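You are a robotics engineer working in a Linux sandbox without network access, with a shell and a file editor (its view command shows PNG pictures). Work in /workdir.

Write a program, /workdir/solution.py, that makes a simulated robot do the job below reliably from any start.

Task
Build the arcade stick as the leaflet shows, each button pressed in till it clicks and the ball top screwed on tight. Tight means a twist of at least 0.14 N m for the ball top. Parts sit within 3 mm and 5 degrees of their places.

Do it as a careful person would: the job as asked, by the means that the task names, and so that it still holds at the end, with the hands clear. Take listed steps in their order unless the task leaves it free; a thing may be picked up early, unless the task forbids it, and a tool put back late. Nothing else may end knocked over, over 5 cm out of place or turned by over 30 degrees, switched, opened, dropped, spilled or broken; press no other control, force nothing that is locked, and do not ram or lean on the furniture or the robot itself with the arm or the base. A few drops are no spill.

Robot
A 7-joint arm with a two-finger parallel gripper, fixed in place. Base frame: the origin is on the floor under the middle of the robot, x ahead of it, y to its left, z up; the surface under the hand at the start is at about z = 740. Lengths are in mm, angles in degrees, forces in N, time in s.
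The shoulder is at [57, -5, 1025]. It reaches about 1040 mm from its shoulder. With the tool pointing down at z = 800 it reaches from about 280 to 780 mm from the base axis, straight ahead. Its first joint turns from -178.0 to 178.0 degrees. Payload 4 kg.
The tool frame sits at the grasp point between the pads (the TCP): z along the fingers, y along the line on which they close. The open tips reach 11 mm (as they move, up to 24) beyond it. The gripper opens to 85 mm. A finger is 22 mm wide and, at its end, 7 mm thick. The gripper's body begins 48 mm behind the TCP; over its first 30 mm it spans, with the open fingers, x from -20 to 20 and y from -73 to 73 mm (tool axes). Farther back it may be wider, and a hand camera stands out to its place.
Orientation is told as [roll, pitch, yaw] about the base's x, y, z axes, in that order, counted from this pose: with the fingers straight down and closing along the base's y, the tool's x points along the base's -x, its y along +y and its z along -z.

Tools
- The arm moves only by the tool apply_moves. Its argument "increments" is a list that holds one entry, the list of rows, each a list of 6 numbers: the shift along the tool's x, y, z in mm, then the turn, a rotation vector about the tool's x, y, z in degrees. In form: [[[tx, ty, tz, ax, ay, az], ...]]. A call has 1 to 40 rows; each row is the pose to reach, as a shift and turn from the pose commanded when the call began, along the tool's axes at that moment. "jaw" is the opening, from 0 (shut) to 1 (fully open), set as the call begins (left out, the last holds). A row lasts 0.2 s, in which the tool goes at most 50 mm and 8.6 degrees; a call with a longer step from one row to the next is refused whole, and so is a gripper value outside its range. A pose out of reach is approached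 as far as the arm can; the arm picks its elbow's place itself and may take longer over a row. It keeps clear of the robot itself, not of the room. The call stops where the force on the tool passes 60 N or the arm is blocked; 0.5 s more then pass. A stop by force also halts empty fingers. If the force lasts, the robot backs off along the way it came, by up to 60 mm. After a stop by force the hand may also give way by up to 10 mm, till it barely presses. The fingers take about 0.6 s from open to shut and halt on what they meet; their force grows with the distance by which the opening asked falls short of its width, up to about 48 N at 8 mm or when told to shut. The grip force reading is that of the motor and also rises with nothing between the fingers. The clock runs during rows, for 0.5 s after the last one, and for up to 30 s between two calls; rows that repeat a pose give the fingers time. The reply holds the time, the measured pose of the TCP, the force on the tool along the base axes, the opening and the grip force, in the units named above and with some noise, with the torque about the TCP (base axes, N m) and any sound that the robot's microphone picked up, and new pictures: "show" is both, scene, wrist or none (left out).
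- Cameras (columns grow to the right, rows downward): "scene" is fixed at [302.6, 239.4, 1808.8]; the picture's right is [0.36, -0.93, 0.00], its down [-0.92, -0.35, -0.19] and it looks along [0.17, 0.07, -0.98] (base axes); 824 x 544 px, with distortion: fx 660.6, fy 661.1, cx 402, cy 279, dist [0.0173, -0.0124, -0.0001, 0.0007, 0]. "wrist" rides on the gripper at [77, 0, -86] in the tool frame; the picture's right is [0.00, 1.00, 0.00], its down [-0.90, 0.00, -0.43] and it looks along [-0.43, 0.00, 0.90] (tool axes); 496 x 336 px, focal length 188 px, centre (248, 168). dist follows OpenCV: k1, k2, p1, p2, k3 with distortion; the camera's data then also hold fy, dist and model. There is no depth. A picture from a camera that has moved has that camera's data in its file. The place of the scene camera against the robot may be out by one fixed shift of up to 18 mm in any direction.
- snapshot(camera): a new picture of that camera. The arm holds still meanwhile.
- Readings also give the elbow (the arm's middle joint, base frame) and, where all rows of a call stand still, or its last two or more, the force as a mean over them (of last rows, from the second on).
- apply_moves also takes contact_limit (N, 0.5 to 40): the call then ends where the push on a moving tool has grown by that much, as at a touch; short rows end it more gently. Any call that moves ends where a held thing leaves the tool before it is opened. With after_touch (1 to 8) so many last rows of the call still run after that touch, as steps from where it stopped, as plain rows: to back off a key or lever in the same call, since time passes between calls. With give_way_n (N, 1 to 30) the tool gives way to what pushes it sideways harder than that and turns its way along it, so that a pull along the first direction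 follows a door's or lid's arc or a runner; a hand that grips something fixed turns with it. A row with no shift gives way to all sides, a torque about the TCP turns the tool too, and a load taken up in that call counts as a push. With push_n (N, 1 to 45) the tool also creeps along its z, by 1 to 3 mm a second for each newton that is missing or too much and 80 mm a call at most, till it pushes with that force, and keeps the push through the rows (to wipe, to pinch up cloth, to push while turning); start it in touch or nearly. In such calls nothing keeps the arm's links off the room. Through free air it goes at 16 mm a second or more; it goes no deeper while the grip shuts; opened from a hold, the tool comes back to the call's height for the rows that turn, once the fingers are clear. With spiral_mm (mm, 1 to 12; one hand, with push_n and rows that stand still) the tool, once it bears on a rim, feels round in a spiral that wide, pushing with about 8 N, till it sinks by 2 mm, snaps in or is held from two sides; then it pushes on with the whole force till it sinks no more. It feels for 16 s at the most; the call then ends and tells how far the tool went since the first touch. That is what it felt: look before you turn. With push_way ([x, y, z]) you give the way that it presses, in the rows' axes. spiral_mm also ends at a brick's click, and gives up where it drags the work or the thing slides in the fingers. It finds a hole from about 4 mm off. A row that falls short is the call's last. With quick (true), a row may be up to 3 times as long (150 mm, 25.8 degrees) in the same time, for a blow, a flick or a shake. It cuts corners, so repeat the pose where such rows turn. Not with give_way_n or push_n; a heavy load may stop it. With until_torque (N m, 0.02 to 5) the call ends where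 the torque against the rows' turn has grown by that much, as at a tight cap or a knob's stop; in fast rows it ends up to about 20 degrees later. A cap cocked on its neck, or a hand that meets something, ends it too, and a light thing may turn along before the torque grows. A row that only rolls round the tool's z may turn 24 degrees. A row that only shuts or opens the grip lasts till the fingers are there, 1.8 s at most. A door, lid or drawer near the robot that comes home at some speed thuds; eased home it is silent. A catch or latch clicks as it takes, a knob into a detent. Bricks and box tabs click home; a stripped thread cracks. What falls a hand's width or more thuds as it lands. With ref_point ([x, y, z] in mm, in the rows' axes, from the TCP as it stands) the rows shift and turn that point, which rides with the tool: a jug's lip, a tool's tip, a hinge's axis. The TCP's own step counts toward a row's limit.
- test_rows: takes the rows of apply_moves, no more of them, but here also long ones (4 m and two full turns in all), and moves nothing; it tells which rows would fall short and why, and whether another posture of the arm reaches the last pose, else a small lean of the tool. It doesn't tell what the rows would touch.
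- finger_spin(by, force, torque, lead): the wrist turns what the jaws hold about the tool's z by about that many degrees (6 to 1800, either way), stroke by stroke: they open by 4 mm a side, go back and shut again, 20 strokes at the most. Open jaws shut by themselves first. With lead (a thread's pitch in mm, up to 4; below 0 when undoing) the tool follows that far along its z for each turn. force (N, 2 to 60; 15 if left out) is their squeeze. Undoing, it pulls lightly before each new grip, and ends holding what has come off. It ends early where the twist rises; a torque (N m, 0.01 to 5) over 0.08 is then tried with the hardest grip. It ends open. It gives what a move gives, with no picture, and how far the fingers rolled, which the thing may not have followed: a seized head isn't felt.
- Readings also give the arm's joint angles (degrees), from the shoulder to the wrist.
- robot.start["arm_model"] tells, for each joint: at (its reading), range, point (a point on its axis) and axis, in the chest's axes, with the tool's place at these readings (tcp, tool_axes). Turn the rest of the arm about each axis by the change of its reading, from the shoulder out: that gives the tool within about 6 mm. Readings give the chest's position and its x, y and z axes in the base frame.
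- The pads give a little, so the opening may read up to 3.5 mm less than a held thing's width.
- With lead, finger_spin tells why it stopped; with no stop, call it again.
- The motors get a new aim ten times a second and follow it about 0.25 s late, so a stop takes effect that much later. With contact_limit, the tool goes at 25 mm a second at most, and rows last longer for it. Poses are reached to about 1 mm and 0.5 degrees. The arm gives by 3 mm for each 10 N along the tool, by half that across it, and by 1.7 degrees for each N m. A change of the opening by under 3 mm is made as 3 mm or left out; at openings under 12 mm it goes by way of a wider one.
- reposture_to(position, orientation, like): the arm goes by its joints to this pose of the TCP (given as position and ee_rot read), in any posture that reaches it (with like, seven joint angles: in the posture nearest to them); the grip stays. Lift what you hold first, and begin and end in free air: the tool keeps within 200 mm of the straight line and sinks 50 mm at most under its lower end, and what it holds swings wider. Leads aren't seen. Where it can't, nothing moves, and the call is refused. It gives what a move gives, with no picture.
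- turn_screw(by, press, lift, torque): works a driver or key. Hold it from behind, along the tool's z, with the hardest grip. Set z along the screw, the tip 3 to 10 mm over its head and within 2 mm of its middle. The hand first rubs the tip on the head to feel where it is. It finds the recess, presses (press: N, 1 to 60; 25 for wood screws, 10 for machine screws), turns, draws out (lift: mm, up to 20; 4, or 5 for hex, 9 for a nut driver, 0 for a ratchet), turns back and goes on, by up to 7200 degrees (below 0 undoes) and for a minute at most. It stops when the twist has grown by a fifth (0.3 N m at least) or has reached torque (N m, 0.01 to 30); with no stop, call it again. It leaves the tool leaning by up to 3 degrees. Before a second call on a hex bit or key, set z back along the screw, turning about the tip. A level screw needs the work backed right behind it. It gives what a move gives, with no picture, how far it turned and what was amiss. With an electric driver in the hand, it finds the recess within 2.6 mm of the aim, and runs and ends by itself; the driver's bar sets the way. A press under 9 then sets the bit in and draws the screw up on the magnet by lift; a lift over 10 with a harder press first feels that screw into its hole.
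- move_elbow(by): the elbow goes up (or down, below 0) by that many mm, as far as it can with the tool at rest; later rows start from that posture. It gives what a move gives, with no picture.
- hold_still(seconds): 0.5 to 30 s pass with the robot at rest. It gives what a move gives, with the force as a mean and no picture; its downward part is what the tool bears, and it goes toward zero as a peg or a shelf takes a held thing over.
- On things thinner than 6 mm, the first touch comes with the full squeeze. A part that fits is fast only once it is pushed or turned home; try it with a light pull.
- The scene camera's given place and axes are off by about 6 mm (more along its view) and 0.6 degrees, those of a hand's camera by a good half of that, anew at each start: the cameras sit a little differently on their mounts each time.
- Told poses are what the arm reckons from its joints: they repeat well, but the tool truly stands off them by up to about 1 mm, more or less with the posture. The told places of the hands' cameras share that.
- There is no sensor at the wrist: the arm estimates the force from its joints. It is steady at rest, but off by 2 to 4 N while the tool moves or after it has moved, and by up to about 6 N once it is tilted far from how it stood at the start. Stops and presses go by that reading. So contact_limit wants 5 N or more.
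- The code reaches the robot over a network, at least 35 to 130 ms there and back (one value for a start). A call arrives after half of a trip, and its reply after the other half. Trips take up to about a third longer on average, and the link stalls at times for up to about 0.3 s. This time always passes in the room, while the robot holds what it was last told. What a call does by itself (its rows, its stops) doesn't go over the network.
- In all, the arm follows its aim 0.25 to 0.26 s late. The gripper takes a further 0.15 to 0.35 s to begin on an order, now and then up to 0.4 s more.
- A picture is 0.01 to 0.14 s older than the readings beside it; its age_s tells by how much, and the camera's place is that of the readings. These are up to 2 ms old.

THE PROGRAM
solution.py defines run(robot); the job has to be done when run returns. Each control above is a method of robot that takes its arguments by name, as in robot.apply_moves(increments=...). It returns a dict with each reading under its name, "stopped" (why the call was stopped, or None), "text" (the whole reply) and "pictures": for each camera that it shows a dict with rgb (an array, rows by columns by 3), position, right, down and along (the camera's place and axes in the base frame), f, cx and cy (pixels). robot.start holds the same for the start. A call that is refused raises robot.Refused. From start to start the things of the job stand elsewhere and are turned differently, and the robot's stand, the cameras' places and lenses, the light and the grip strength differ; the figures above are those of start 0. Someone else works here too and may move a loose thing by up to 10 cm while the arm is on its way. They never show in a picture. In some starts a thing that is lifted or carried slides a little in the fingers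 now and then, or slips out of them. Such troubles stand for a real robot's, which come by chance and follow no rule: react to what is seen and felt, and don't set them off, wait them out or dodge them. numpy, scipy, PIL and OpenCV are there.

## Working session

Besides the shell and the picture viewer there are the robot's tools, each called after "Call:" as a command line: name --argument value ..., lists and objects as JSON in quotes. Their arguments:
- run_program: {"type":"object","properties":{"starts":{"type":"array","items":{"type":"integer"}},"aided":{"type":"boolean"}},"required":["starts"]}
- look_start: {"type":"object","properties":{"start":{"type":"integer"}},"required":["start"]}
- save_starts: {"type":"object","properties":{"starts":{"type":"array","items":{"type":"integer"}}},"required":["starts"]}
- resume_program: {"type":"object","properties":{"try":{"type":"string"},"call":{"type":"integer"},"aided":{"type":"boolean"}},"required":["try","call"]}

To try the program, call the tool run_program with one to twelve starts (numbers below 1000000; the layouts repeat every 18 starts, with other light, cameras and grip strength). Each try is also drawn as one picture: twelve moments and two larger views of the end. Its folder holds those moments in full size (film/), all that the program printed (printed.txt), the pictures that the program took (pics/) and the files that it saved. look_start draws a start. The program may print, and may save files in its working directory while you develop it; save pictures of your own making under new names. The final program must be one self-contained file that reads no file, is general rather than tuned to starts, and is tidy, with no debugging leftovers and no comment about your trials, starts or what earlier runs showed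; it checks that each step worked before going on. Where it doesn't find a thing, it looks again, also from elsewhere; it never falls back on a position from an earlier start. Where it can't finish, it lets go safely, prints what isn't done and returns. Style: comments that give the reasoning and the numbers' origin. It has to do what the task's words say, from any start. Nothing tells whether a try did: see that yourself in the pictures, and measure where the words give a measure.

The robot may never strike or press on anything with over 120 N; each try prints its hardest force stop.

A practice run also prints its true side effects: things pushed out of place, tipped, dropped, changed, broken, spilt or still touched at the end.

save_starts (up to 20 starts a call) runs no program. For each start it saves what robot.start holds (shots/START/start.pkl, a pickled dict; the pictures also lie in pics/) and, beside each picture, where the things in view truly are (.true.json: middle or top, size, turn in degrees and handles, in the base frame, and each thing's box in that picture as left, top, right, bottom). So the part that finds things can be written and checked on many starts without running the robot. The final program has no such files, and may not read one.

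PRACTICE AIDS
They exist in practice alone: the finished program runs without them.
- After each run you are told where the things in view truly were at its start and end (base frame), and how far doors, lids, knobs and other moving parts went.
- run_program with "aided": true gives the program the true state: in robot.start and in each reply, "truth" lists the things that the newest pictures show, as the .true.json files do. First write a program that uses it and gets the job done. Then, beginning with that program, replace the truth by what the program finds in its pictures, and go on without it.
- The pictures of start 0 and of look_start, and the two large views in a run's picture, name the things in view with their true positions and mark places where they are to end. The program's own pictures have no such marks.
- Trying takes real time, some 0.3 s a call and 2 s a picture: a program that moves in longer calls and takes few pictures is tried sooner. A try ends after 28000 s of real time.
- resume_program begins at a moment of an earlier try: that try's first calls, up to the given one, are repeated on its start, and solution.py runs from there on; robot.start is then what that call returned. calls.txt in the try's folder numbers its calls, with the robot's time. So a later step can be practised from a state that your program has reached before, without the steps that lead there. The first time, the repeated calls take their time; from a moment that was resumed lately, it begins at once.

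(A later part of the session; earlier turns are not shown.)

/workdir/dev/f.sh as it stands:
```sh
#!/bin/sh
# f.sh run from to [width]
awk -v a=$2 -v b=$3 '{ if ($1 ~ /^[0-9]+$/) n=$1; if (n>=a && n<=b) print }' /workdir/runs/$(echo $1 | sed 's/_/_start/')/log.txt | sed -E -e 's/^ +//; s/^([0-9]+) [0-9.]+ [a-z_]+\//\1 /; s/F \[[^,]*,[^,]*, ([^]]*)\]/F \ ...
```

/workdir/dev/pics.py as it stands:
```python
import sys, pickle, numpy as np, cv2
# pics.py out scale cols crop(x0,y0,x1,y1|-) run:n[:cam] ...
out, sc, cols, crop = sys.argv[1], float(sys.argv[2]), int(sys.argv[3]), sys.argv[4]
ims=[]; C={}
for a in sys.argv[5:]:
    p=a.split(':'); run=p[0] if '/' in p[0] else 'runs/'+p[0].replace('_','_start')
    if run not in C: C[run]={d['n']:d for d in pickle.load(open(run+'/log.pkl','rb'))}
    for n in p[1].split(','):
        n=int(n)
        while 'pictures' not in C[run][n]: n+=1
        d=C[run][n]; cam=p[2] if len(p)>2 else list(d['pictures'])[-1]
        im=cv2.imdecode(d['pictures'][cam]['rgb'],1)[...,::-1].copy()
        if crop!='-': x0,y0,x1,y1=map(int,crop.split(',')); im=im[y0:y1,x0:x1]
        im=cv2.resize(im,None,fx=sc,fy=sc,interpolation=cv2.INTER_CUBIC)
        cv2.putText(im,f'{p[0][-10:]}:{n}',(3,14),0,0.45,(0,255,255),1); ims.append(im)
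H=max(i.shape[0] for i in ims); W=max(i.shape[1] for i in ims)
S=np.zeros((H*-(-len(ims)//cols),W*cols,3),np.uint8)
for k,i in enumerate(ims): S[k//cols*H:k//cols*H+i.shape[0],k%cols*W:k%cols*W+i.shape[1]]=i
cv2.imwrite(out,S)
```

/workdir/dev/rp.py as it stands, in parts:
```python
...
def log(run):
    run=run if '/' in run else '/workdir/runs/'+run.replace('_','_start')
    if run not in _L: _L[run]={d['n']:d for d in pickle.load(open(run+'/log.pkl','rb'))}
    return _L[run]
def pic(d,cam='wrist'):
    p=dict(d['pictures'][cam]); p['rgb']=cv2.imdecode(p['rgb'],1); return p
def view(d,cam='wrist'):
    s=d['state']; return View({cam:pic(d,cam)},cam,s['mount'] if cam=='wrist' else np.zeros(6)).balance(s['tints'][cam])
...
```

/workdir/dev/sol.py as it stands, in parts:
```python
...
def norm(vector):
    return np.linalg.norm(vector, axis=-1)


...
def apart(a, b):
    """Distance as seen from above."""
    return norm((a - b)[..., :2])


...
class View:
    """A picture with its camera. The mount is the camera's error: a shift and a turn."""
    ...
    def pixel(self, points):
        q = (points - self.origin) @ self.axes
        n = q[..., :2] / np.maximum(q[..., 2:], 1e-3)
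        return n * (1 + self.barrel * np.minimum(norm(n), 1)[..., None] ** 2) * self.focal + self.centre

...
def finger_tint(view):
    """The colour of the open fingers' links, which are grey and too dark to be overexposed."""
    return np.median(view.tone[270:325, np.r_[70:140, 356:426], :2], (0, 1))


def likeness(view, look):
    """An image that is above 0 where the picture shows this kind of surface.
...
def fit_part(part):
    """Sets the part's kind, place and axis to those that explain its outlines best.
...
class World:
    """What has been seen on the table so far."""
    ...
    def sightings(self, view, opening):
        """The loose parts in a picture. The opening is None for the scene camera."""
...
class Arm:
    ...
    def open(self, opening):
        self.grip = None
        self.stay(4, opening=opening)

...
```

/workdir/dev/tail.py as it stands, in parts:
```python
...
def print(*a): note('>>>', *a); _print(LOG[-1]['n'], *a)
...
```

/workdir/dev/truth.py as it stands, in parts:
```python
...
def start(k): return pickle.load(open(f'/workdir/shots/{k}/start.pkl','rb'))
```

View /tmp/a.png

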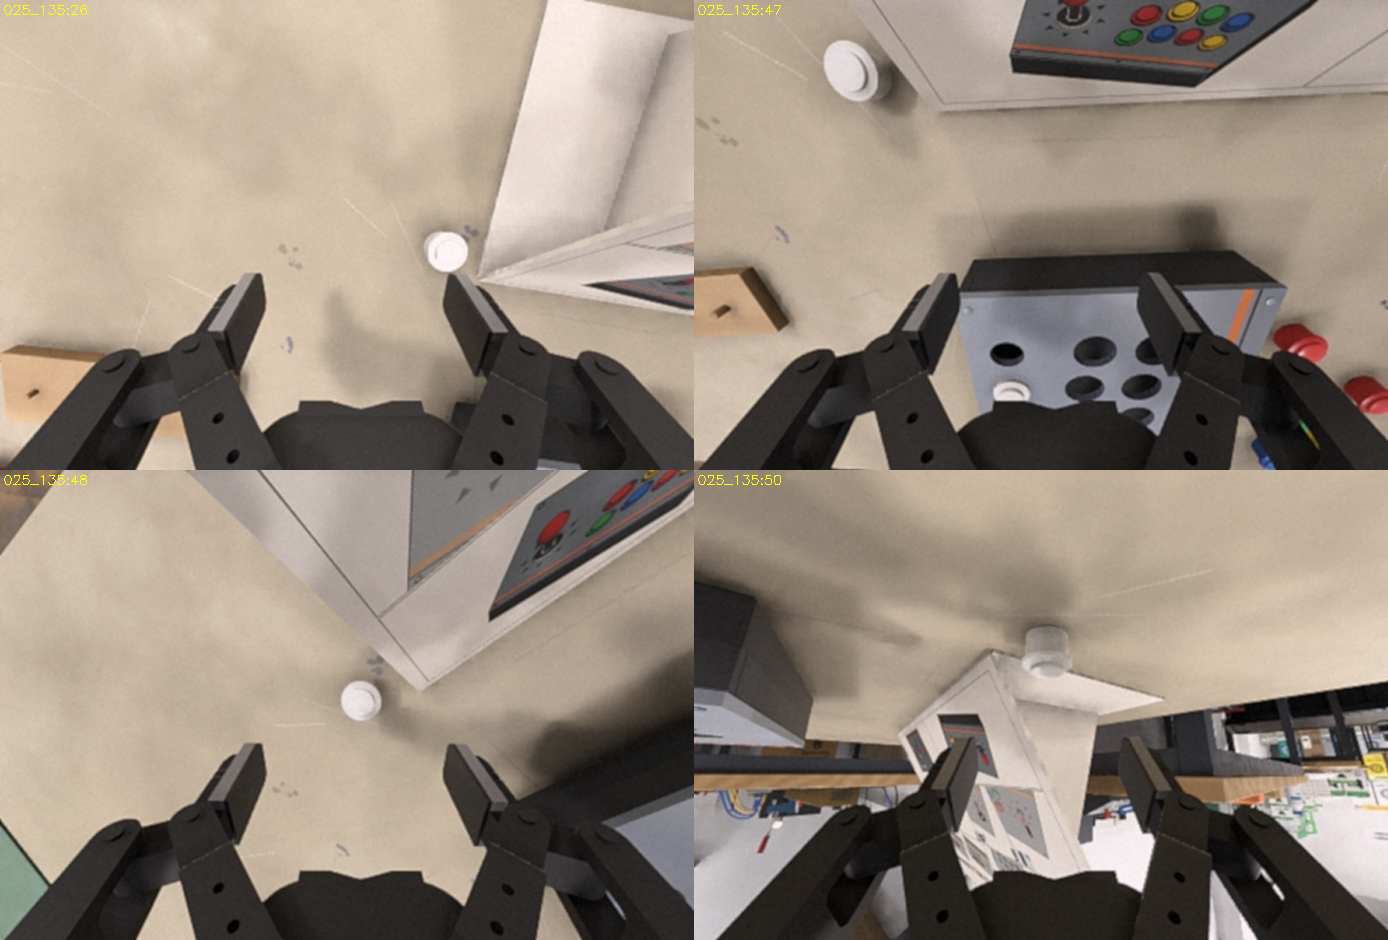

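```bash
cd /workdir; grep -n '>>>' runs/025_start133/log.txt | head -30; sh dev/f.sh 025_133 8 75 150 | grep -v -E 'push|let_go|rise|stay'
```

```text
47:>>> button 2 (white): the white part is no longer where it was
78:>>> button 2 (white): no white part is to be seen
114:>>> button 3 (white): the white part is no longer where it was
141:>>> button 3 (white): no white part is to be seen
389:>>> the washer: INJECTED drop hole
407:>>> the washer: the fingers missed the washer part
445:>>> the washer: no washer part is to be seen
481:>>> the washer: no washer part is to be seen
522:>>> the washer: no washer part is to be seen
563:>>> the washer: no washer part is to be seen
605:>>> the washer: no washer part is to be seen
645:>>> the washer: no washer part is to be seen
646:>>> Stopped: the washer failed 8 times.
648:>>> Not done: the washer, the ball top.
9 examine/look [468.0, 564.7, 827.9] F -0.8 w 85.1  
10 examine/look [166.1, 462.1, 827.4] F -0.3 w 85.1  
FIT_PART white [168.  462.5 758. ] [0. 0. 1.] views 1 misfit 0.36 lead 0.20 TRUE white button d=[ 0.  -0.5 -6. ] tilt 0 yaw -53.0
11 grip/close_on/travel [167.7, 462.1, 820.9] F 0.6 w 70.0  
LOOK_AGAIN white [167.5 462.  758. ] TRUE white button d=[ 0.5 -0.  -6. ] tilt 0 yaw -53.0
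12 grip/close_on/go [168.0, 461.4, 811.6] F -0.2 w 41.2  
13 close_on/feel/go [167.5, 461.6, 775.8] F -0.9 w 41.2  
GRIP white r 474 [-0.  0.  0.]
16 put_in/line_up/travel [444.8, 371.0, 842.6] F -0.6 w 26.9  
TRACK_CASE [395.6 353.4 790.9 -45. ] [-0.3  0.   0.   0. ] 
LINE_UP Held(kind='white', at=array([ 0.4,  0. , 18.2]), axis=array([-0., -0., -1.])) [-5.8 -0.3 -0.1] HELD [445.2 371.4 824.4] TRUE white button d=[-
17 put_in/travel [463.1, 385.8, 836.2] F 0.0 w 26.9  
18 put_in/feel/go [463.9, 386.2, 820.2] F -0.4 w 26.9  
21 press/travel [464.5, 386.5, 847.4] F -1.2 w 33.6  
23 press/feel/go [464.4, 386.7, 825.1] F 0.0 w 0.0 TOUCH
27 examine/look [103.4, 448.5, 827.5] F -0.8 w 85.1  
FIT_PART white [102.7 450.7 758. ] [0. 0. 1.] views 1 misfit 0.45 lead 0.12 TRUE white button d=[-0.7 -0.7 -6. ] tilt 0 yaw -12.0
28 examine/look [120.9, 464.7, 823.4] F -1.2 w 85.1  
FIT_PART white [102.2 450.3 758. ] [0. 0. 1.] views 2 misfit 0.55 lead 0.17 TRUE white button d=[-0.2 -0.3 -6. ] tilt 0 yaw -12.0
29 examine/look [101.6, 448.8, 827.8] F -1.0 w 85.1  
30 examine/look [101.8, 448.8, 827.8] F -0.5 w 85.1  {'out of reach, approached as far as the arm can': 'row 1'}
31 examine/look [78.5, 451.9, 823.4] F 0.5 w 85.1  
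FIT_PART white [102.4 449.9 758. ] [0. 0. 1.] views 3 misfit 0.54 lead 0.18 TRUE white button d=[-0.4  0.1 -6. ] tilt 0 yaw -12.0
32 grip/close_on/travel [102.1, 449.7, 822.1] F 0.2 w 70.3  
>>> button 2 (white): the white part is no longer where it was
34 look [490.6, 358.7, 869.5] F -1.1 w 85.1  
SHOWS_BUTTON False (1, 'white')
CALIBRATE [-0.0, -0.13, -0.34, 0.04, 0.02, -0.01] [394.5 360.9 790.6 -44.8] 0.08 1
36 examine/look [468.1, 563.1, 826.6] F -1.0 w 85.1  
37 examine/look [103.4, 448.9, 828.0] F -1.2 w 85.1  
38 search/look [113.1, 396.1, 909.1] F -0.8 w 85.1  
CALIBRATE [-0.0, -0.11, -0.31, 0.0, 0.06, -0.02] [394.  359.9 790.6 -44.8] 0.07 1
40 examine/look [468.6, 561.9, 827.3] F -1.2 w 85.1  
41 examine/look [102.1, 447.0, 827.4] F 0.7 w 85.1  
42 search/look [135.3, 575.6, 907.9] F -0.4 w 85.1  
43 search/look [156.6, 730.0, 906.5] F -0.4 w 85.1  
44 search/look [377.8, 664.4, 907.5] F 0.3 w 85.1  
45 search/look [309.5, 523.6, 909.9] F -1.1 w 85.1  
46 search/look [231.0, 361.9, 910.3] F -0.2 w 85.1  
47 search/look [336.0, 289.5, 908.4] F 0.2 w 85.1  
49 search/look [412.3, 189.9, 908.4] F -1.1 w 85.1  
50 search/look [452.8, 72.2, 908.5] F 0.0 w 85.1  
51 search/look [629.5, 105.8, 907.9] F 0.6 w 85.1  
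52 search/look [783.8, 133.8, 907.1] F -0.1 w 85.1  
53 search/look [767.3, -93.0, 902.9] F -0.8 w 85.1  
54 search/look [634.9, -76.3, 909.2] F -1.5 w 85.1  
CALIBRATE [0.0, -0.11, -0.31, -0.0, 0.09, -0.03] [394.1 359.3 790.6 -44.8] 0.07 1
56 search/look [568.5, 276.3, 910.3] F 0.7 w 85.1  
57 search/look [458.4, 420.3, 910.7] F 0.1 w 85.1  
58 search/look [566.7, 533.6, 906.7] F -0.2 w 85.1  
59 search/look [707.3, 351.5, 906.6] F -1.2 w 85.1  
60 search/look [118.0, 521.6, 907.0] F -1.4 w 85.1  
61 search/look [-45.8, 569.1, 907.9] F -1.3 w 85.1  
62 search/look [-74.4, 723.0, 904.9] F 1.1 w 85.1  
>>> button 2 (white): no white part is to be seen
64 look [490.1, 360.4, 871.8] F -0.6 w 85.1  
65 look [491.9, 359.4, 871.6] F -0.8 w 85.1  
SHOWS_BUTTON False (1, 'white')
66 examine/look [467.3, 566.5, 829.4] F 0.2 w 85.1  
67 examine/look [105.4, 450.2, 829.3] F -1.1 w 85.1  
FIT_PART white [102.  450.4 758. ] [0. 0. 1.] views 1 misfit 0.51 lead 0.21 TRUE white button d=[ 0.  -0.4 -6. ] tilt 0 yaw -12.0
68 grip/close_on/travel [102.9, 451.4, 822.4] F -1.7 w 70.3  
LOOK_AGAIN white [102.7 450.3 758. ] TRUE white button d=[-0.7 -0.3 -6. ] tilt 0 yaw -12.0
69 grip/close_on/go [103.1, 450.8, 812.4] F -0.1 w 41.2  
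70 close_on/feel/go [103.9, 450.8, 776.4] F -0.5 w 41.2  
GRIP white r 452 [0.1 0.  0. ]
73 put_in/line_up/travel [468.1, 365.5, 858.8] F -1.0 w 26.9  
74 put_in/line_up/travel [467.0, 367.6, 844.1] F 0.5 w 26.9  
TRACK_CASE [396.  353.4 790.9 -45. ] [ 0.4 -0.   0.   0. ] 
LINE_UP Held(kind='white', at=array([-0.5, -0. , 19.6]), axis=array([-0.,  0., -1.])) [-58.5   0.1  -0.5] HELD [466.4 367.5 824.5] TRUE white button d
75 put_in/travel [492.1, 360.3, 838.1] F -0.5 w 26.9  
```

```bash
cd /workdir; ./py dev/pics.py /tmp/a.png 1.0 3 - 025_133:9,10,27,32,36,37,40,41,67
```

```text
(no output)
```

View /tmp/a.png

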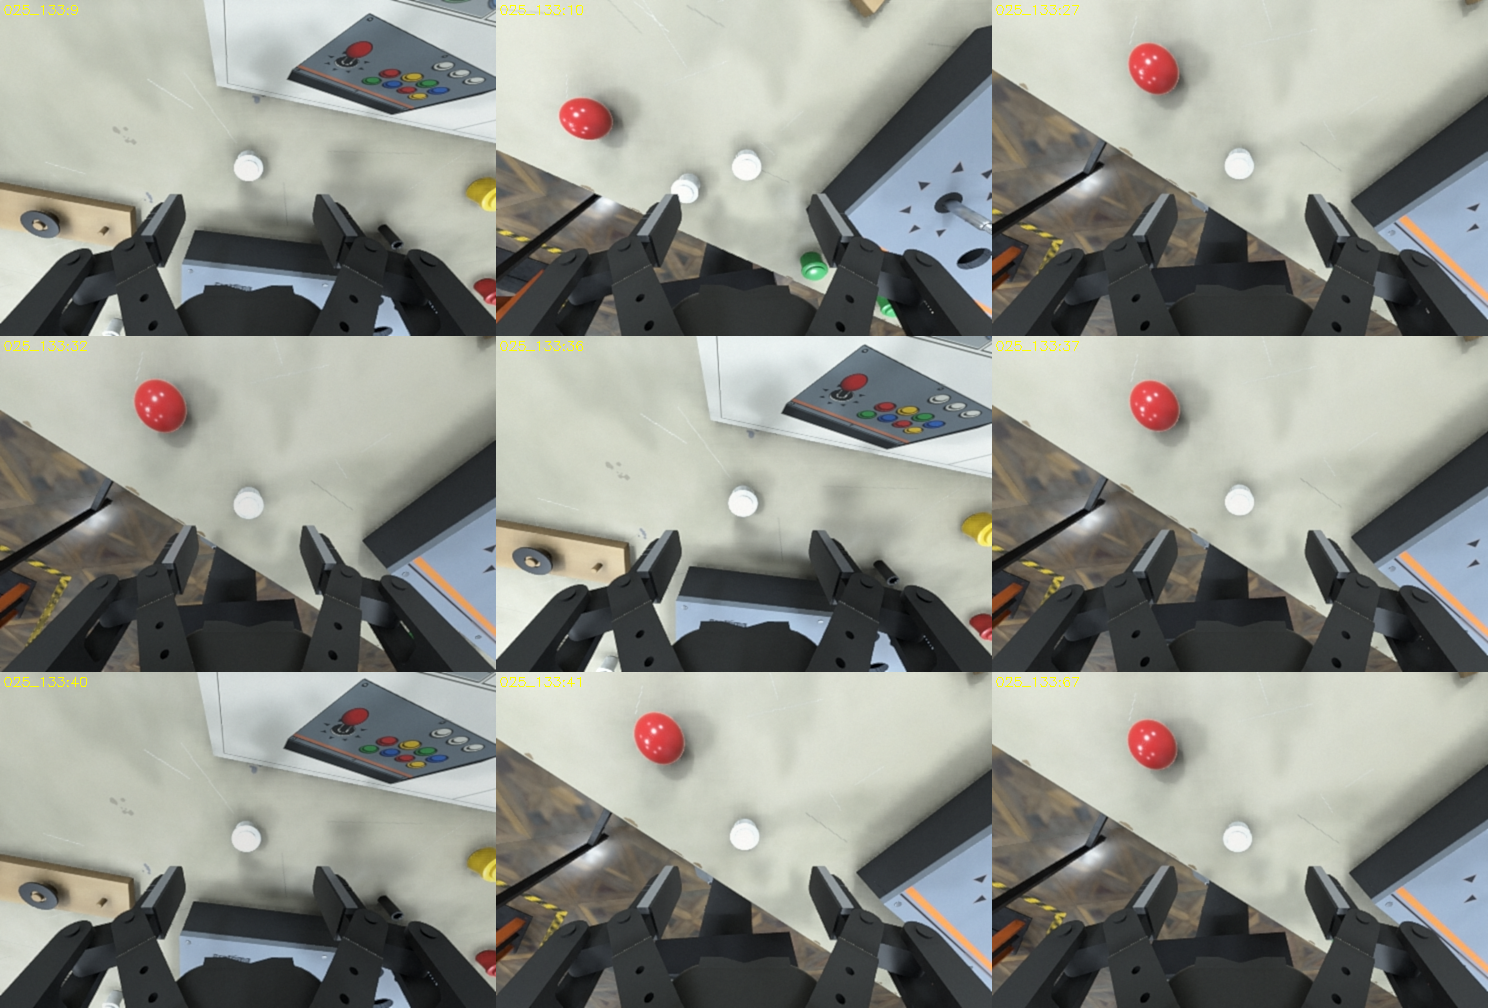

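```bash
cd /workdir; cat > /tmp/t.py <<'E'
from rp import *
np.set_printoptions(precision=3)
L=log('025_133'); ims=[]
for n in (9,10,27,32,36,37,40,41,67):
    d=L[n]; v=view(d)
    c=v.tone[158:172,241:255].reshape(-1,3)
    print(n, d['state']['tints'], np.percentile(c,[10,50,90],axis=0).T.round(3).tolist(), v.rgb[165,248], 'table', np.median(v.tone[100:130,230:270],(0,1)), finger_tint(View(  {'wrist':pic(d)},'wrist')))
    im=v.rgb[120:210,200:296].astype(np.uint8); m=(likeness(v,'white')>0)[120:210,200:296]; t=(likeness(v,'table')>0)[120:210,200:296]
    ims.append(np.vstack([im[...,::-1],np.dstack([m*255,m*255,np.maximum(m*255,t*120)]).astype(np.uint8)]))
cv2.imwrite('/tmp/a.png',cv2.resize(np.hstack(ims),None,fx=1.8,fy=1.8,interpolation=0))
E
cp /tmp/t.py dev/t.py; ./py dev/t.py
```

```text
9 {'wrist': array([-0.019, -0.064]), 'scene': array([ 0.008, -0.067])} [[-0.005, 0.019, 0.023], [0.053, 0.056, 0.064], [0.147, 0.186, 0.189]] [240. 239. 236.] table [-0.002 -0.008 -0.048] [-0.072  0.027]
10 {'wrist': array([-0.019, -0.064]), 'scene': array([ 0.008, -0.067])} [[0.008, 0.02, 0.023], [0.053, 0.055, 0.06], [0.139, 0.155, 0.158]] [252. 251. 249.] table [0.003 0.007 0.045] [-0.066  0.014]
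27 {'wrist': array([-0.019, -0.064]), 'scene': array([ 0.008, -0.067])} [[-0.001, 0.016, 0.021], [0.053, 0.056, 0.061], [0.135, 0.15, 0.154]] [244. 245. 243.] table [ 0.001  0.    -0.012] [-0.061  0.014]
32 {'wrist': array([-0.019, -0.064]), 'scene': array([ 0.008, -0.067])} [[-0.003, 0.012, 0.021], [0.053, 0.056, 0.062], [0.133, 0.15, 0.154]] [225. 224. 222.] table [0.003 0.003 0.008] [-0.06   0.014]
36 {'wrist': array([-0.019, -0.064]), 'scene': array([ 0.008, -0.067])} [[-0.01, 0.019, 0.022], [0.054, 0.056, 0.065], [0.136, 0.186, 0.19]] [248. 248. 245.] table [-0.001 -0.008 -0.045] [-0.071  0.027]
37 {'wrist': array([-0.019, -0.064]), 'scene': array([ 0.008, -0.067])} [[0.003, 0.02, 0.023], [0.054, 0.056, 0.059], [0.138, 0.149, 0.154]] [245. 244. 242.] table [0.003 0.004 0.013] [-0.061  0.015]
40 {'wrist': array([-0.019, -0.064]), 'scene': array([ 0.008, -0.067])} [[-0.009, 0.019, 0.023], [0.053, 0.057, 0.065], [0.144, 0.186, 0.191]] [227. 225. 223.] table [-0.001 -0.008 -0.042] [-0.071  0.029]
41 {'wrist': array([-0.019, -0.064]), 'scene': array([ 0.008, -0.067])} [[0.012, 0.021, 0.023], [0.053, 0.055, 0.058], [0.145, 0.15, 0.154]] [247. 247. 245.] table [0.003 0.004 0.014] [-0.061  0.016]
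67 {'wrist': array([-0.019, -0.064]), 'scene': array([ 0.008, -0.067])} [[-0.002, 0.017, 0.022], [0.054, 0.056, 0.063], [0.117, 0.148, 0.15]] [243. 244. 241.] table [0.003 0.003 0.009] [-0.059  0.017]
```

View /tmp/a.png

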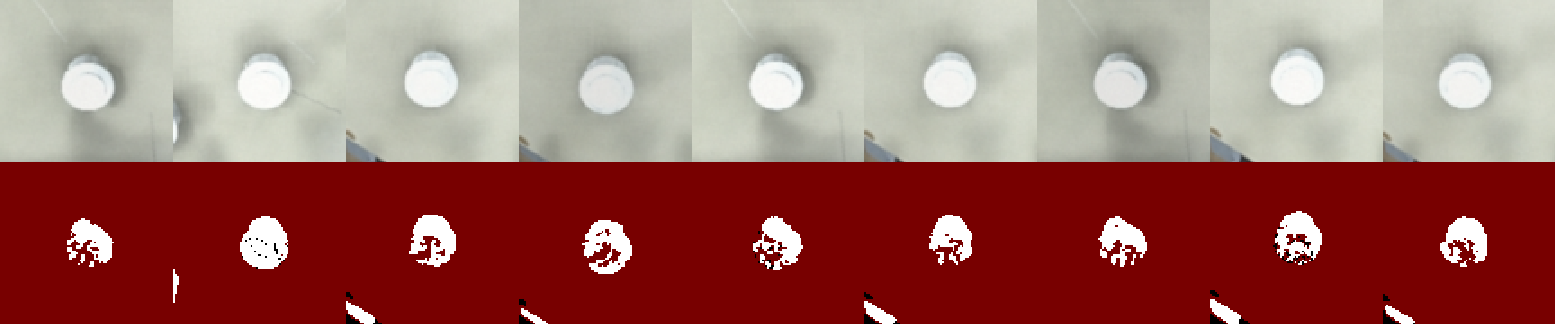

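```bash
cd /workdir; ls shots | wc -l; ls shots/5 shots/5/pics; python - <<'E'
import json
print(json.dumps(json.load(open('/workdir/shots/5/pics/000_wrist.true.json')))[:900])
E
ls runs | tr '\n' ' '; ls dev
```

```text
74
shots/5:
pics
start.pkl

shots/5/pics:
000_scene.json
000_scene.png
000_scene.true.json
000_wrist.json
000_wrist.png
000_wrist.true.json
{"time_s": 0.0, "things": [{"name": "arcade stick case", "centre": [409.0, 369.0, 784.0], "size": [300.0, 200.0, 88.0], "yaw": 139.0, "tilt": 0, "foot_top_z": [740.0, 828.0], "box": [364, 0, 496, 183]}, {"name": "shaft sleeve", "centre": [296.0, 701.0, 753.0], "size": [13.0, 12.0, 26.0], "yaw": 143.0, "tilt": 0, "foot_top_z": [740.0, 766.0]}, {"name": "dust washer", "centre": [283.0, 651.0, 762.0], "size": [38.0, 36.0, 2.0], "yaw": -45.0, "tilt": 0, "foot_top_z": [761.0, 763.0]}, {"name": "red button", "centre": [669.0, 199.0, 752.0], "size": [33.0, 33.0, 25.0], "yaw": 134.0, "tilt": 0, "foot_top_z": [740.0, 765.0], "box": [336, 197, 352, 209]}, {"name": "yellow button", "centre": [616.0, 411.0, 752.0], "size": [33.0, 33.0, 25.0], "yaw": -91.0, "tilt": 0, "foot_top_z": [740.0, 765.0], "box": [430, 178, 452, 193]}, {"name": "green button", "centre": [538.0, 516.0, 752.0], "size": [33.0, 3
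002_start1 003_start0 004_start11 005_start0 006_start0 007_start11 008_start11 011_start0 012_start0 013_start1 013_start11 013_start14 013_start3 014_start10 014_start11 014_start12 014_start13 014_start14 014_start2 014_start4 014_start5 014_start6 014_start7 014_start8 014_start9 015_start0 015_start11 015_start13 015_start14 015_start15 015_start16 015_start17 015_start2 015_start5 015_start7 017_start17 018_start17 019_start0 019_start13 019_start14 019_start15 019_start16 019_start17 019_start2 019_start69 019_start7 020_start108 020_start109 020_start110 020_start111 020_start121 020_start122 020_start123 020_start125 020_start16 020_start46 021_start108 022_start110 023_start110 024_start110 025_start130 025_start131 025_start132 025_start133 025_start134 025_start135 025_start137 025_start138 arm0.py
base.py
drop.py
e1.py
e2.py
e3.py
e4.py
e5.py
e6.py
exp1.py
f.sh
falses.py
geo.py
l.png
m0.png
m12.png
m6.png
mk.sh
mont.py
panel.npy
pics.py
r_tail.py
res.py
rp.py
s.png
sheet.py
slides.py
sol.py
sum.sh
t.py
t1.py
t2.py
tail.py
truth.py
vis.py
```

```bash
cd /workdir; cat > dev/t.py <<'E'
from rp import *
import json
np.set_printoptions(precision=3)
rows=[]
for s in range(74):
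    st=pickle.load(open(f'shots/{s}/start.pkl','rb'))
    out=[]
    for cam in ('wrist','scene'):
        T=json.load(open(f'shots/{s}/pics/000_{cam}.true.json'))['things']
        v=View(st['pictures'],cam)
        for t in T:
            if t['name']=='white button' and 'box' in t:
                x0,y0,x1,y1=t['box']
                if x0<12 or y0<12 or x1>v.size[0]-12 or y1>v.size[1]-12 or (cam=='wrist' and y1>185): continue
                box=v.tone[y0:y1+1,x0:x1+1].reshape(-1,3); rgb=v.rgb[y0:y1+1,x0:x1+1].reshape(-1,3)
                k=np.argsort(-rgb.min(1))[:max(4,len(box)//8)]
                big=v.tone[y0-10:y1+11,x0-10:x1+11].copy(); big[7:-7,7:-7]=np.nan
                tab=np.nanmedian(big,(0,1))
                out.append((cam[0],np.median(box[k],0)-tab,np.median(box[k],0)[:2],np.median(rgb[k],0),np.exp(tab[2])-4))
    for cam in 'ws':
        o=[x for x in out if x[0]==cam]
        if o:
            o=min(o,key=lambda x:x[1][1]); rows.append((s,*o))
rows.sort(key=lambda r:r[2][1])
for r in rows[:40]+rows[-5:]: print(r[0],r[1],r[2],r[3],r[4].round(),round(r[5]))
print(len(rows))
E
./py dev/t.py
```

```text
28 w [-0.004  0.021  0.128] [-0.001  0.001] [255. 255. 255.] 221
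63 w [0.008 0.035 0.1  ] [-0.048  0.015] [240. 252. 255.] 222
28 s [-0.008  0.037  0.269] [-0.  0.] [255. 255. 255.] 194
8 s [-0.003  0.041  0.277] [-0.004 -0.002] [255. 255. 255.] 186
63 s [0.009 0.041 0.258] [-0.04   0.003] [244. 255. 255.] 194
39 s [-0.023  0.042  0.315] [-0.037  0.002] [246. 255. 255.] 184
24 s [-0.015  0.044  0.329] [ 0.022 -0.003] [251. 245. 245.] 174
48 w [-0.017  0.047  0.275] [-0.057  0.032] [233. 247. 255.] 185
64 s [-0.024  0.049  0.028] [ 0.001 -0.   ] [255. 255. 255.] 247
20 w [-0.025  0.053  0.281] [-0.013  0.002] [252. 255. 255.] 191
21 w [-0.016  0.055  0.153] [ 0.023 -0.013] [249. 243. 240.] 208
69 s [0.015 0.056 0.107] [-0.001 -0.001] [255. 255. 255.] 228
48 s [-0.015  0.056  0.243] [-0. -0.] [255. 255. 255.] 199
36 s [0.008 0.056 0.361] [ 0.012 -0.018] [246. 243. 239.] 167
66 w [-0.     0.057  0.094] [-0. -0.] [255. 255. 255.] 231
44 s [-0.022  0.059  0.335] [-0.019  0.029] [233. 238. 244.] 167
43 s [-0.024  0.06   0.265] [ 0.    -0.001] [255. 255. 255.] 194
52 s [-0.028  0.061  0.158] [ 0.032 -0.029] [247. 239. 233.] 199
65 w [-0.027  0.061  0.289] [-0.012  0.002] [251. 255. 255.] 189
8 w [-0.012  0.061  0.283] [-0.008 -0.002] [255. 255. 255.] 175
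21 s [-0.02   0.062  0.178] [-0.005 -0.004] [242. 243. 243.] 202
51 s [-0.014  0.062  0.348] [-0.039  0.012] [240. 249. 253.] 174
53 s [-0.015  0.063  0.224] [-0.001  0.   ] [255. 255. 255.] 201
25 s [0.011 0.063 0.152] [-0.003 -0.   ] [255. 255. 255.] 214
4 s [0.003 0.064 0.135] [-0.001 -0.   ] [255. 255. 255.] 221
22 s [-0.005  0.065  0.245] [-0.001 -0.015] [248. 248. 244.] 193
4 w [0.004 0.069 0.101] [-0.001 -0.   ] [255. 255. 255.] 230
10 s [0.001 0.069 0.293] [-0.007 -0.   ] [254. 255. 255.] 189
44 w [-0.03   0.07   0.411] [-0.029  0.044] [212. 219. 228.] 139
6 w [-0.024  0.071  0.214] [-0. -0.] [255. 255. 255.] 200
66 s [-0.021  0.071  0.358] [-0.015  0.017] [232. 236. 240.] 163
6 s [-0.013  0.071  0.289] [-0.001 -0.   ] [255. 255. 255.] 190
39 w [-0.026  0.073  0.304] [-0.035  0.025] [191. 198. 203.] 144
27 s [0.011 0.073 0.305] [-0.005  0.   ] [255. 255. 255.] 187
53 w [-0.03   0.075  0.255] [-0.    -0.001] [255. 255. 255.] 194
25 w [0.005 0.075 0.281] [-0.011 -0.   ] [238. 241. 240.] 180
1 w [-0.02   0.075  0.232] [ 0.013 -0.008] [247. 245. 242.] 192
43 w [-0.034  0.077  0.286] [ 0.007 -0.016] [246. 244. 240.] 181
26 w [-0.015  0.078  0.292] [-0.028  0.012] [230. 237. 240.] 172
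17 w [-0.004  0.079  0.227] [-0.001 -0.   ] [255. 255. 255.] 200
32 s [-0.062  0.143  0.416] [ 0.002 -0.023] [255. 255. 250.] 166
23 w [-0.024  0.145  0.061] [ 0.    -0.001] [255. 255. 255.] 239
35 w [-0.06   0.149  0.121] [ 0.    -0.001] [255. 255. 255.] 225
23 s [-0.051  0.151  0.263] [-0.005 -0.007] [240. 241. 240.] 184
32 w [-0.075  0.165  0.357] [ 0.    -0.007] [255. 255. 254.] 177
124
```

```bash
cd /workdir; cat > dev/wh.py <<'E'
# white detection over all logged hand pictures and saved scene pictures
from rp import *
import sol, glob, json, sys
from multiprocessing import Pool
old=sol.likeness
def variant(k):
    def f(view,look):
        if look!='white' or k==0: return old(view,look)
        a,b,light=np.moveaxis(view.tone,-1,0)
        th=cv2.morphologyEx(light,cv2.MORPH_TOPHAT,np.ones((51,51),np.uint8))
        lit=np.clip(np.minimum(th,light)-0.03,0,None)
        g={1:0.3,2:0.5,3:0.4}[k]
        return np.maximum(np.min([b-0.055+np.minimum(g*lit,0.045),0.165-b+g*lit,a+0.085+g*lit,0.03-a+np.minimum(g*lit,0.03),light+0.5],0),view.burnt)
    return f
def one(run):
    L=log(run); R={k:[] for k in K}
    for n,d in L.items():
        if 'pictures' not in d or not d.get('truth') or not d.get('state') or 'position' not in d: continue
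        s=d['state']
        if 'wrist' not in d['pictures'] or 'wrist' not in s['tints'] or s['held'] or s['leaflet'] is None: continue
        W=[np.array(t['centre']) for t in d['truth'] if t['name']=='white button' and t['centre'][2]<760]
        T=[t for t in d['truth'] if t['name']=='white button' and t['centre'][2]<760]
        v=view(d); w=World(s['case'].copy()); w.leaflet=s['leaflet']; w.filled=dict(s['filled']); w.wanted={'white'}
        vis=[t for t in T if (lambda p:(20<p[0]<476 and 20<p[1]<178))(v.pixel(np.array(t['centre']))) and norm(np.array(t['centre'])-v.origin)<330]
        if not vis and n%4: continue
        for k in K:
            sol.likeness=variant(k)
            S=list(w.sightings(v,d['gripper_width']))
            for p in S:
                if not any(apart(p.at,x)<20 for x in W): R[k].append(('false',run,n,p.at.round()))
            for t in vis:
                x=np.array(t['centre']); p=min(S,key=lambda p:apart(p.at,x),default=None)
                close=norm(x-v.origin)<200 and abs(v.pixel(x)[0]-248)<30
                if p is None or apart(p.at,x)>20: R[k].append(('miss',run,n,close))
                elif close and t['tilt']==0:
                    m,l=fit_part(p); R[k].append(('fit',run,n,m,l,apart(p.at,x),p.axis[2]>0.9))
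                else: R[k].append(('hit',run,n))
    return R
K=[int(x) for x in sys.argv[1:]]
runs=[r for r in sorted(glob.glob('/workdir/runs/0*')) if int(r.split('/')[-1][:3])>=14 and glob.glob(r+'/log.pkl')]
with Pool(8) as P: RR=P.map(one,runs,1)
for k in K:
    R=[r for x in RR for r in x[k]]
    F=np.array([r[3:] for r in R if r[0]=='fit'],float)
    print(k,{c:sum(r[0]==c for r in R) for c in('hit','fit','miss','false')},'closemiss',[(r[1].split('/')[-1],r[2]) for r in R if r[0]=='miss' and r[3]])
    print('   misfit',np.percentile(F[:,0],[50,90,99]).round(2).tolist(),'lead',np.percentile(F[:,1],[1,10,50]).round(2).tolist(),'err',np.percentile(F[:,2],[50,90,99]).round(2).tolist(),'notup',(F[:,3]==0).sum())
pickle.dump(RR,open('/tmp/wh.pkl','wb'))
E
nproc; time ./py dev/wh.py 0 1 2
```

```text
2
0 {'hit': 147, 'fit': 365, 'miss': 142, 'false': 126} closemiss [('015_start16', 9), ('015_start16', 12), ('015_start16', 16), ('015_start16', 23), ('015_start16', 24), ('015_start16', 28), ('015_start16', 33), ('015_start16', 39), ('015_start16', 43), ('015_start16', 56), ('015_start16', 57), ('015_start16', 66), ('015_start16', 76), ('015_start16', 78), ('015_start16', 83), ('015_start16', 91), ('015_start16', 100), ('015_start16', 109), ('015_start16', 113), ('015_start16', 125), ('015_start16', 126), ('015_start16', 143), ('015_start16', 147), ('015_start16', 177), ('015_start16', 181), ('015_start16', 189), ('019_start16', 9), ('019_start16', 14), ('019_start16', 47), ('019_start16', 53), ('019_start16', 59), ('019_start16', 77), ('019_start16', 100), ('019_start16', 104), ('019_start16', 111), ('019_start69', 86), ('020_start123', 67), ('020_start123', 70), ('020_start123', 80), ('020_start123', 96), ('020_start123', 106), ('020_start123', 109), ('020_start16', 9),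 ('020_start16', 12), ('020_start16', 18), ('020_start16', 47), ('020_start16', 53), ('020_start16', 59), ('020_start16', 76), ('025_start133', 9), ('025_start133', 29), ('025_start133', 32), ('025_start133', 36), ('025_start133', 37), ('025_start133', 40), ('025_start133', 41), ('025_start133', 66), ('025_start133', 86), ('025_start133', 91), ('025_start133', 95), ('025_start133', 98), ('025_start135', 50), ('025_start135', 59), ('025_start135', 69), ('025_start135', 80), ('025_start135', 90), ('025_start135', 100), ('025_start135', 111), ('025_start135', 121)]
   misfit [0.37, 0.59, 0.78] lead [0.02, 0.09, 0.21] err [0.85, 1.72, 6.2] notup 22
1 {'hit': 149, 'fit': 377, 'miss': 128, 'false': 143} closemiss [('015_start16', 9), ('015_start16', 12), ('015_start16', 16), ('015_start16', 23), ('015_start16', 24), ('015_start16', 28), ('015_start16', 33), ('015_start16', 39), ('015_start16', 43), ('015_start16', 56), ('015_start16', 57), ('015_start16', 66), ('015_start16', 76), ('015_start16', 78), ('015_start16', 83), ('015_start16', 91), ('015_start16', 100), ('015_start16', 109), ('015_start16', 113), ('015_start16', 125), ('015_start16', 126), ('015_start16', 143), ('015_start16', 147), ('015_start16', 177), ('015_start16', 181), ('015_start16', 189), ('019_start16', 9), ('019_start16', 14), ('019_start16', 47), ('019_start16', 53), ('019_start16', 59), ('019_start16', 77), ('019_start16', 100), ('019_start16', 104), ('019_start16', 111), ('020_start123', 67), ('020_start123', 70), ('020_start123', 80), ('020_start123', 96), ('020_start123', 106), ('020_start123', 109), ('020_start16', 9), ('020_start16', 12), ('020_start16', 18), ('020_start16', 47), ('020_start16', 53), ('020_start16', 59), ('020_start16', 76), ('025_start135', 50), ('025_start135', 59), ('025_start135',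 69), ('025_start135', 80), ('025_start135', 90), ('025_start135', 100), ('025_start135', 111), ('025_start135', 121)]
   misfit [0.37, 0.58, 0.77] lead [0.01, 0.09, 0.22] err [0.87, 1.67, 7.31] notup 18
2 {'hit': 149, 'fit': 377, 'miss': 128, 'false': 159} closemiss [('015_start16', 9), ('015_start16', 12), ('015_start16', 16), ('015_start16', 23), ('015_start16', 24), ('015_start16', 28), ('015_start16', 33), ('015_start16', 39), ('015_start16', 43), ('015_start16', 56), ('015_start16', 57), ('015_start16', 66), ('015_start16', 76), ('015_start16', 78), ('015_start16', 83), ('015_start16', 91), ('015_start16', 100), ('015_start16', 109), ('015_start16', 113), ('015_start16', 125), ('015_start16', 126), ('015_start16', 143), ('015_start16', 147), ('015_start16', 177), ('015_start16', 181), ('015_start16', 189), ('019_start16', 9), ('019_start16', 14), ('019_start16', 47), ('019_start16', 53), ('019_start16', 59), ('019_start16', 77), ('019_start16', 100), ('019_start16', 104), ('019_start16', 111), ('020_start123', 67), ('020_start123', 70), ('020_start123', 80), ('020_start123', 96), ('020_start123', 106), ('020_start123', 109), ('020_start16', 9), ('020_start16', 12), ('020_start16', 18), ('020_start16', 47), ('020_start16', 53), ('020_start16', 59), ('020_start16', 76), ('025_start135', 50), ('025_start135', 59), ('025_start135', 69), ('025_start135', 80), ('025_start135', 90), ('025_start135', 100), ('025_start135', 111), ('025_start135', 121)]
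   misfit [0.37, 0.57, 0.79] lead [0.0, 0.09, 0.22] err [0.88, 1.7, 8.01] notup 18
real	5m0.572s
user	9m22.959s
sys	0m4.308s
```

```bash
cd /workdir; cat > dev/t.py <<'E'
from rp import *
RR=pickle.load(open('/tmp/wh.pkl','rb'))
R=[r for x in RR for r in x[1]]
print([(r[1].split('/')[-1][:3]+'_'+r[1].split('start')[-1],r[2],round(r[3],2),round(r[4],2),round(r[5],1),r[6]) for r in R if r[0]=='fit' and (r[5]>2.5 or not r[6])])
import collections
print(collections.Counter(r[1].split('/')[-1] for r in R if r[0]=='miss' and not r[3]))
print(collections.Counter(r[1].split('/')[-1] for r in R if r[0]=='false'))
E
./py dev/t.py; grep -n '>>>' runs/025_start134/log.txt | head -4;  ./py dev/pics.py /tmp/a.png 1.0 3 - 020_123:67,70,80,96,106,109
```

```text
[('014_12', 10, np.float64(0.62), np.float64(0.13), np.float64(4.3), np.False_), ('014_14', 10, np.float64(0.64), np.float64(0.0), np.float64(5.4), np.False_), ('014_14', 53, np.float64(0.7), np.float64(0.01), np.float64(9.1), np.False_), ('014_14', 54, np.float64(0.71), np.float64(0.25), np.float64(5.2), np.False_), ('014_14', 56, np.float64(0.65), np.float64(0.04), np.float64(5.6), np.False_), ('014_4', 25, np.float64(0.8), np.float64(0.06), np.float64(3.5), np.False_), ('015_5', 44, np.float64(0.46), np.float64(0.24), np.float64(3.0), np.True_), ('015_7', 13, np.float64(0.58), np.float64(0.12), np.float64(3.4), np.False_), ('019_0', 64, np.float64(0.64), np.float64(0.01), np.float64(5.7), np.False_), ('019_0', 65, np.float64(0.77), np.float64(0.07), np.float64(7.8), np.False_), ('019_17', 65, np.float64(0.75), np.float64(0.12), np.float64(7.2), np.False_), ('019_7', 10, np.float64(0.63), np.float64(0.05), np.float64(5.0), np.False_), ('020_108', 10, np.float64(0.74), np.float64(0.04), np.float64(5.4), np.False_), ('020_109',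 43, np.float64(1.01), np.float64(0.17), np.float64(8.5), np.False_), ('020_110', 37, np.float64(0.44), np.float64(0.27), np.float64(2.6), np.True_), ('020_125', 10, np.float64(0.64), np.float64(0.02), np.float64(3.0), np.True_), ('025_130', 34, np.float64(0.77), np.float64(0.02), np.float64(5.2), np.False_), ('025_130', 36, np.float64(0.58), np.float64(0.04), np.float64(3.7), np.False_), ('025_134', 11, np.float64(0.73), np.float64(0.11), np.float64(7.6), np.False_), ('025_134', 13, np.float64(0.59), np.float64(0.03), np.float64(4.9), np.False_), ('025_138', 27, np.float64(0.65), np.float64(0.09), np.float64(5.9), np.False_)]
Counter({'015_start16': 43, '019_start16': 4, '014_start2': 3, '020_start123': 3, '015_start2': 2, '019_start15': 2, '019_start69': 2, '020_start16': 2, '025_start133': 2, '014_start13': 1, '014_start6': 1, '014_start9': 1, '015_start5': 1, '019_start17': 1, '019_start2': 1, '020_start110': 1, '025_start132': 1, '025_start134': 1})
Counter({'015_start0': 13, '019_start0': 13, '015_start14': 11, '015_start16': 11, '019_start16': 9, '014_start2': 7, '015_start17': 7, '025_start134': 7, '014_start11': 5, '020_start123': 5, '019_start15': 4, '019_start2': 4, '015_start11': 3, '015_start5': 3, '019_start17': 3, '020_start108': 3, '020_start111': 3, '020_start121': 3, '020_start46': 3, '025_start130': 3, '014_start14': 2, '014_start4': 2, '014_start8': 2, '014_start9': 2, '019_start13': 2, '020_start110': 2, '025_start133': 2, '014_start12': 1, '014_start13': 1, '014_start5': 1, '015_start13': 1, '019_start14': 1, '020_start125': 1, '020_start16': 1, '025_start137': 1, '025_start138': 1})
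82:>>> button 3 (white): INJECTED drop move
111:>>> button 3 (white): no white part is to be seen
140:>>> button 3 (white): no white part is to be seen
171:>>> button 3 (white): no white part is to be seen
```

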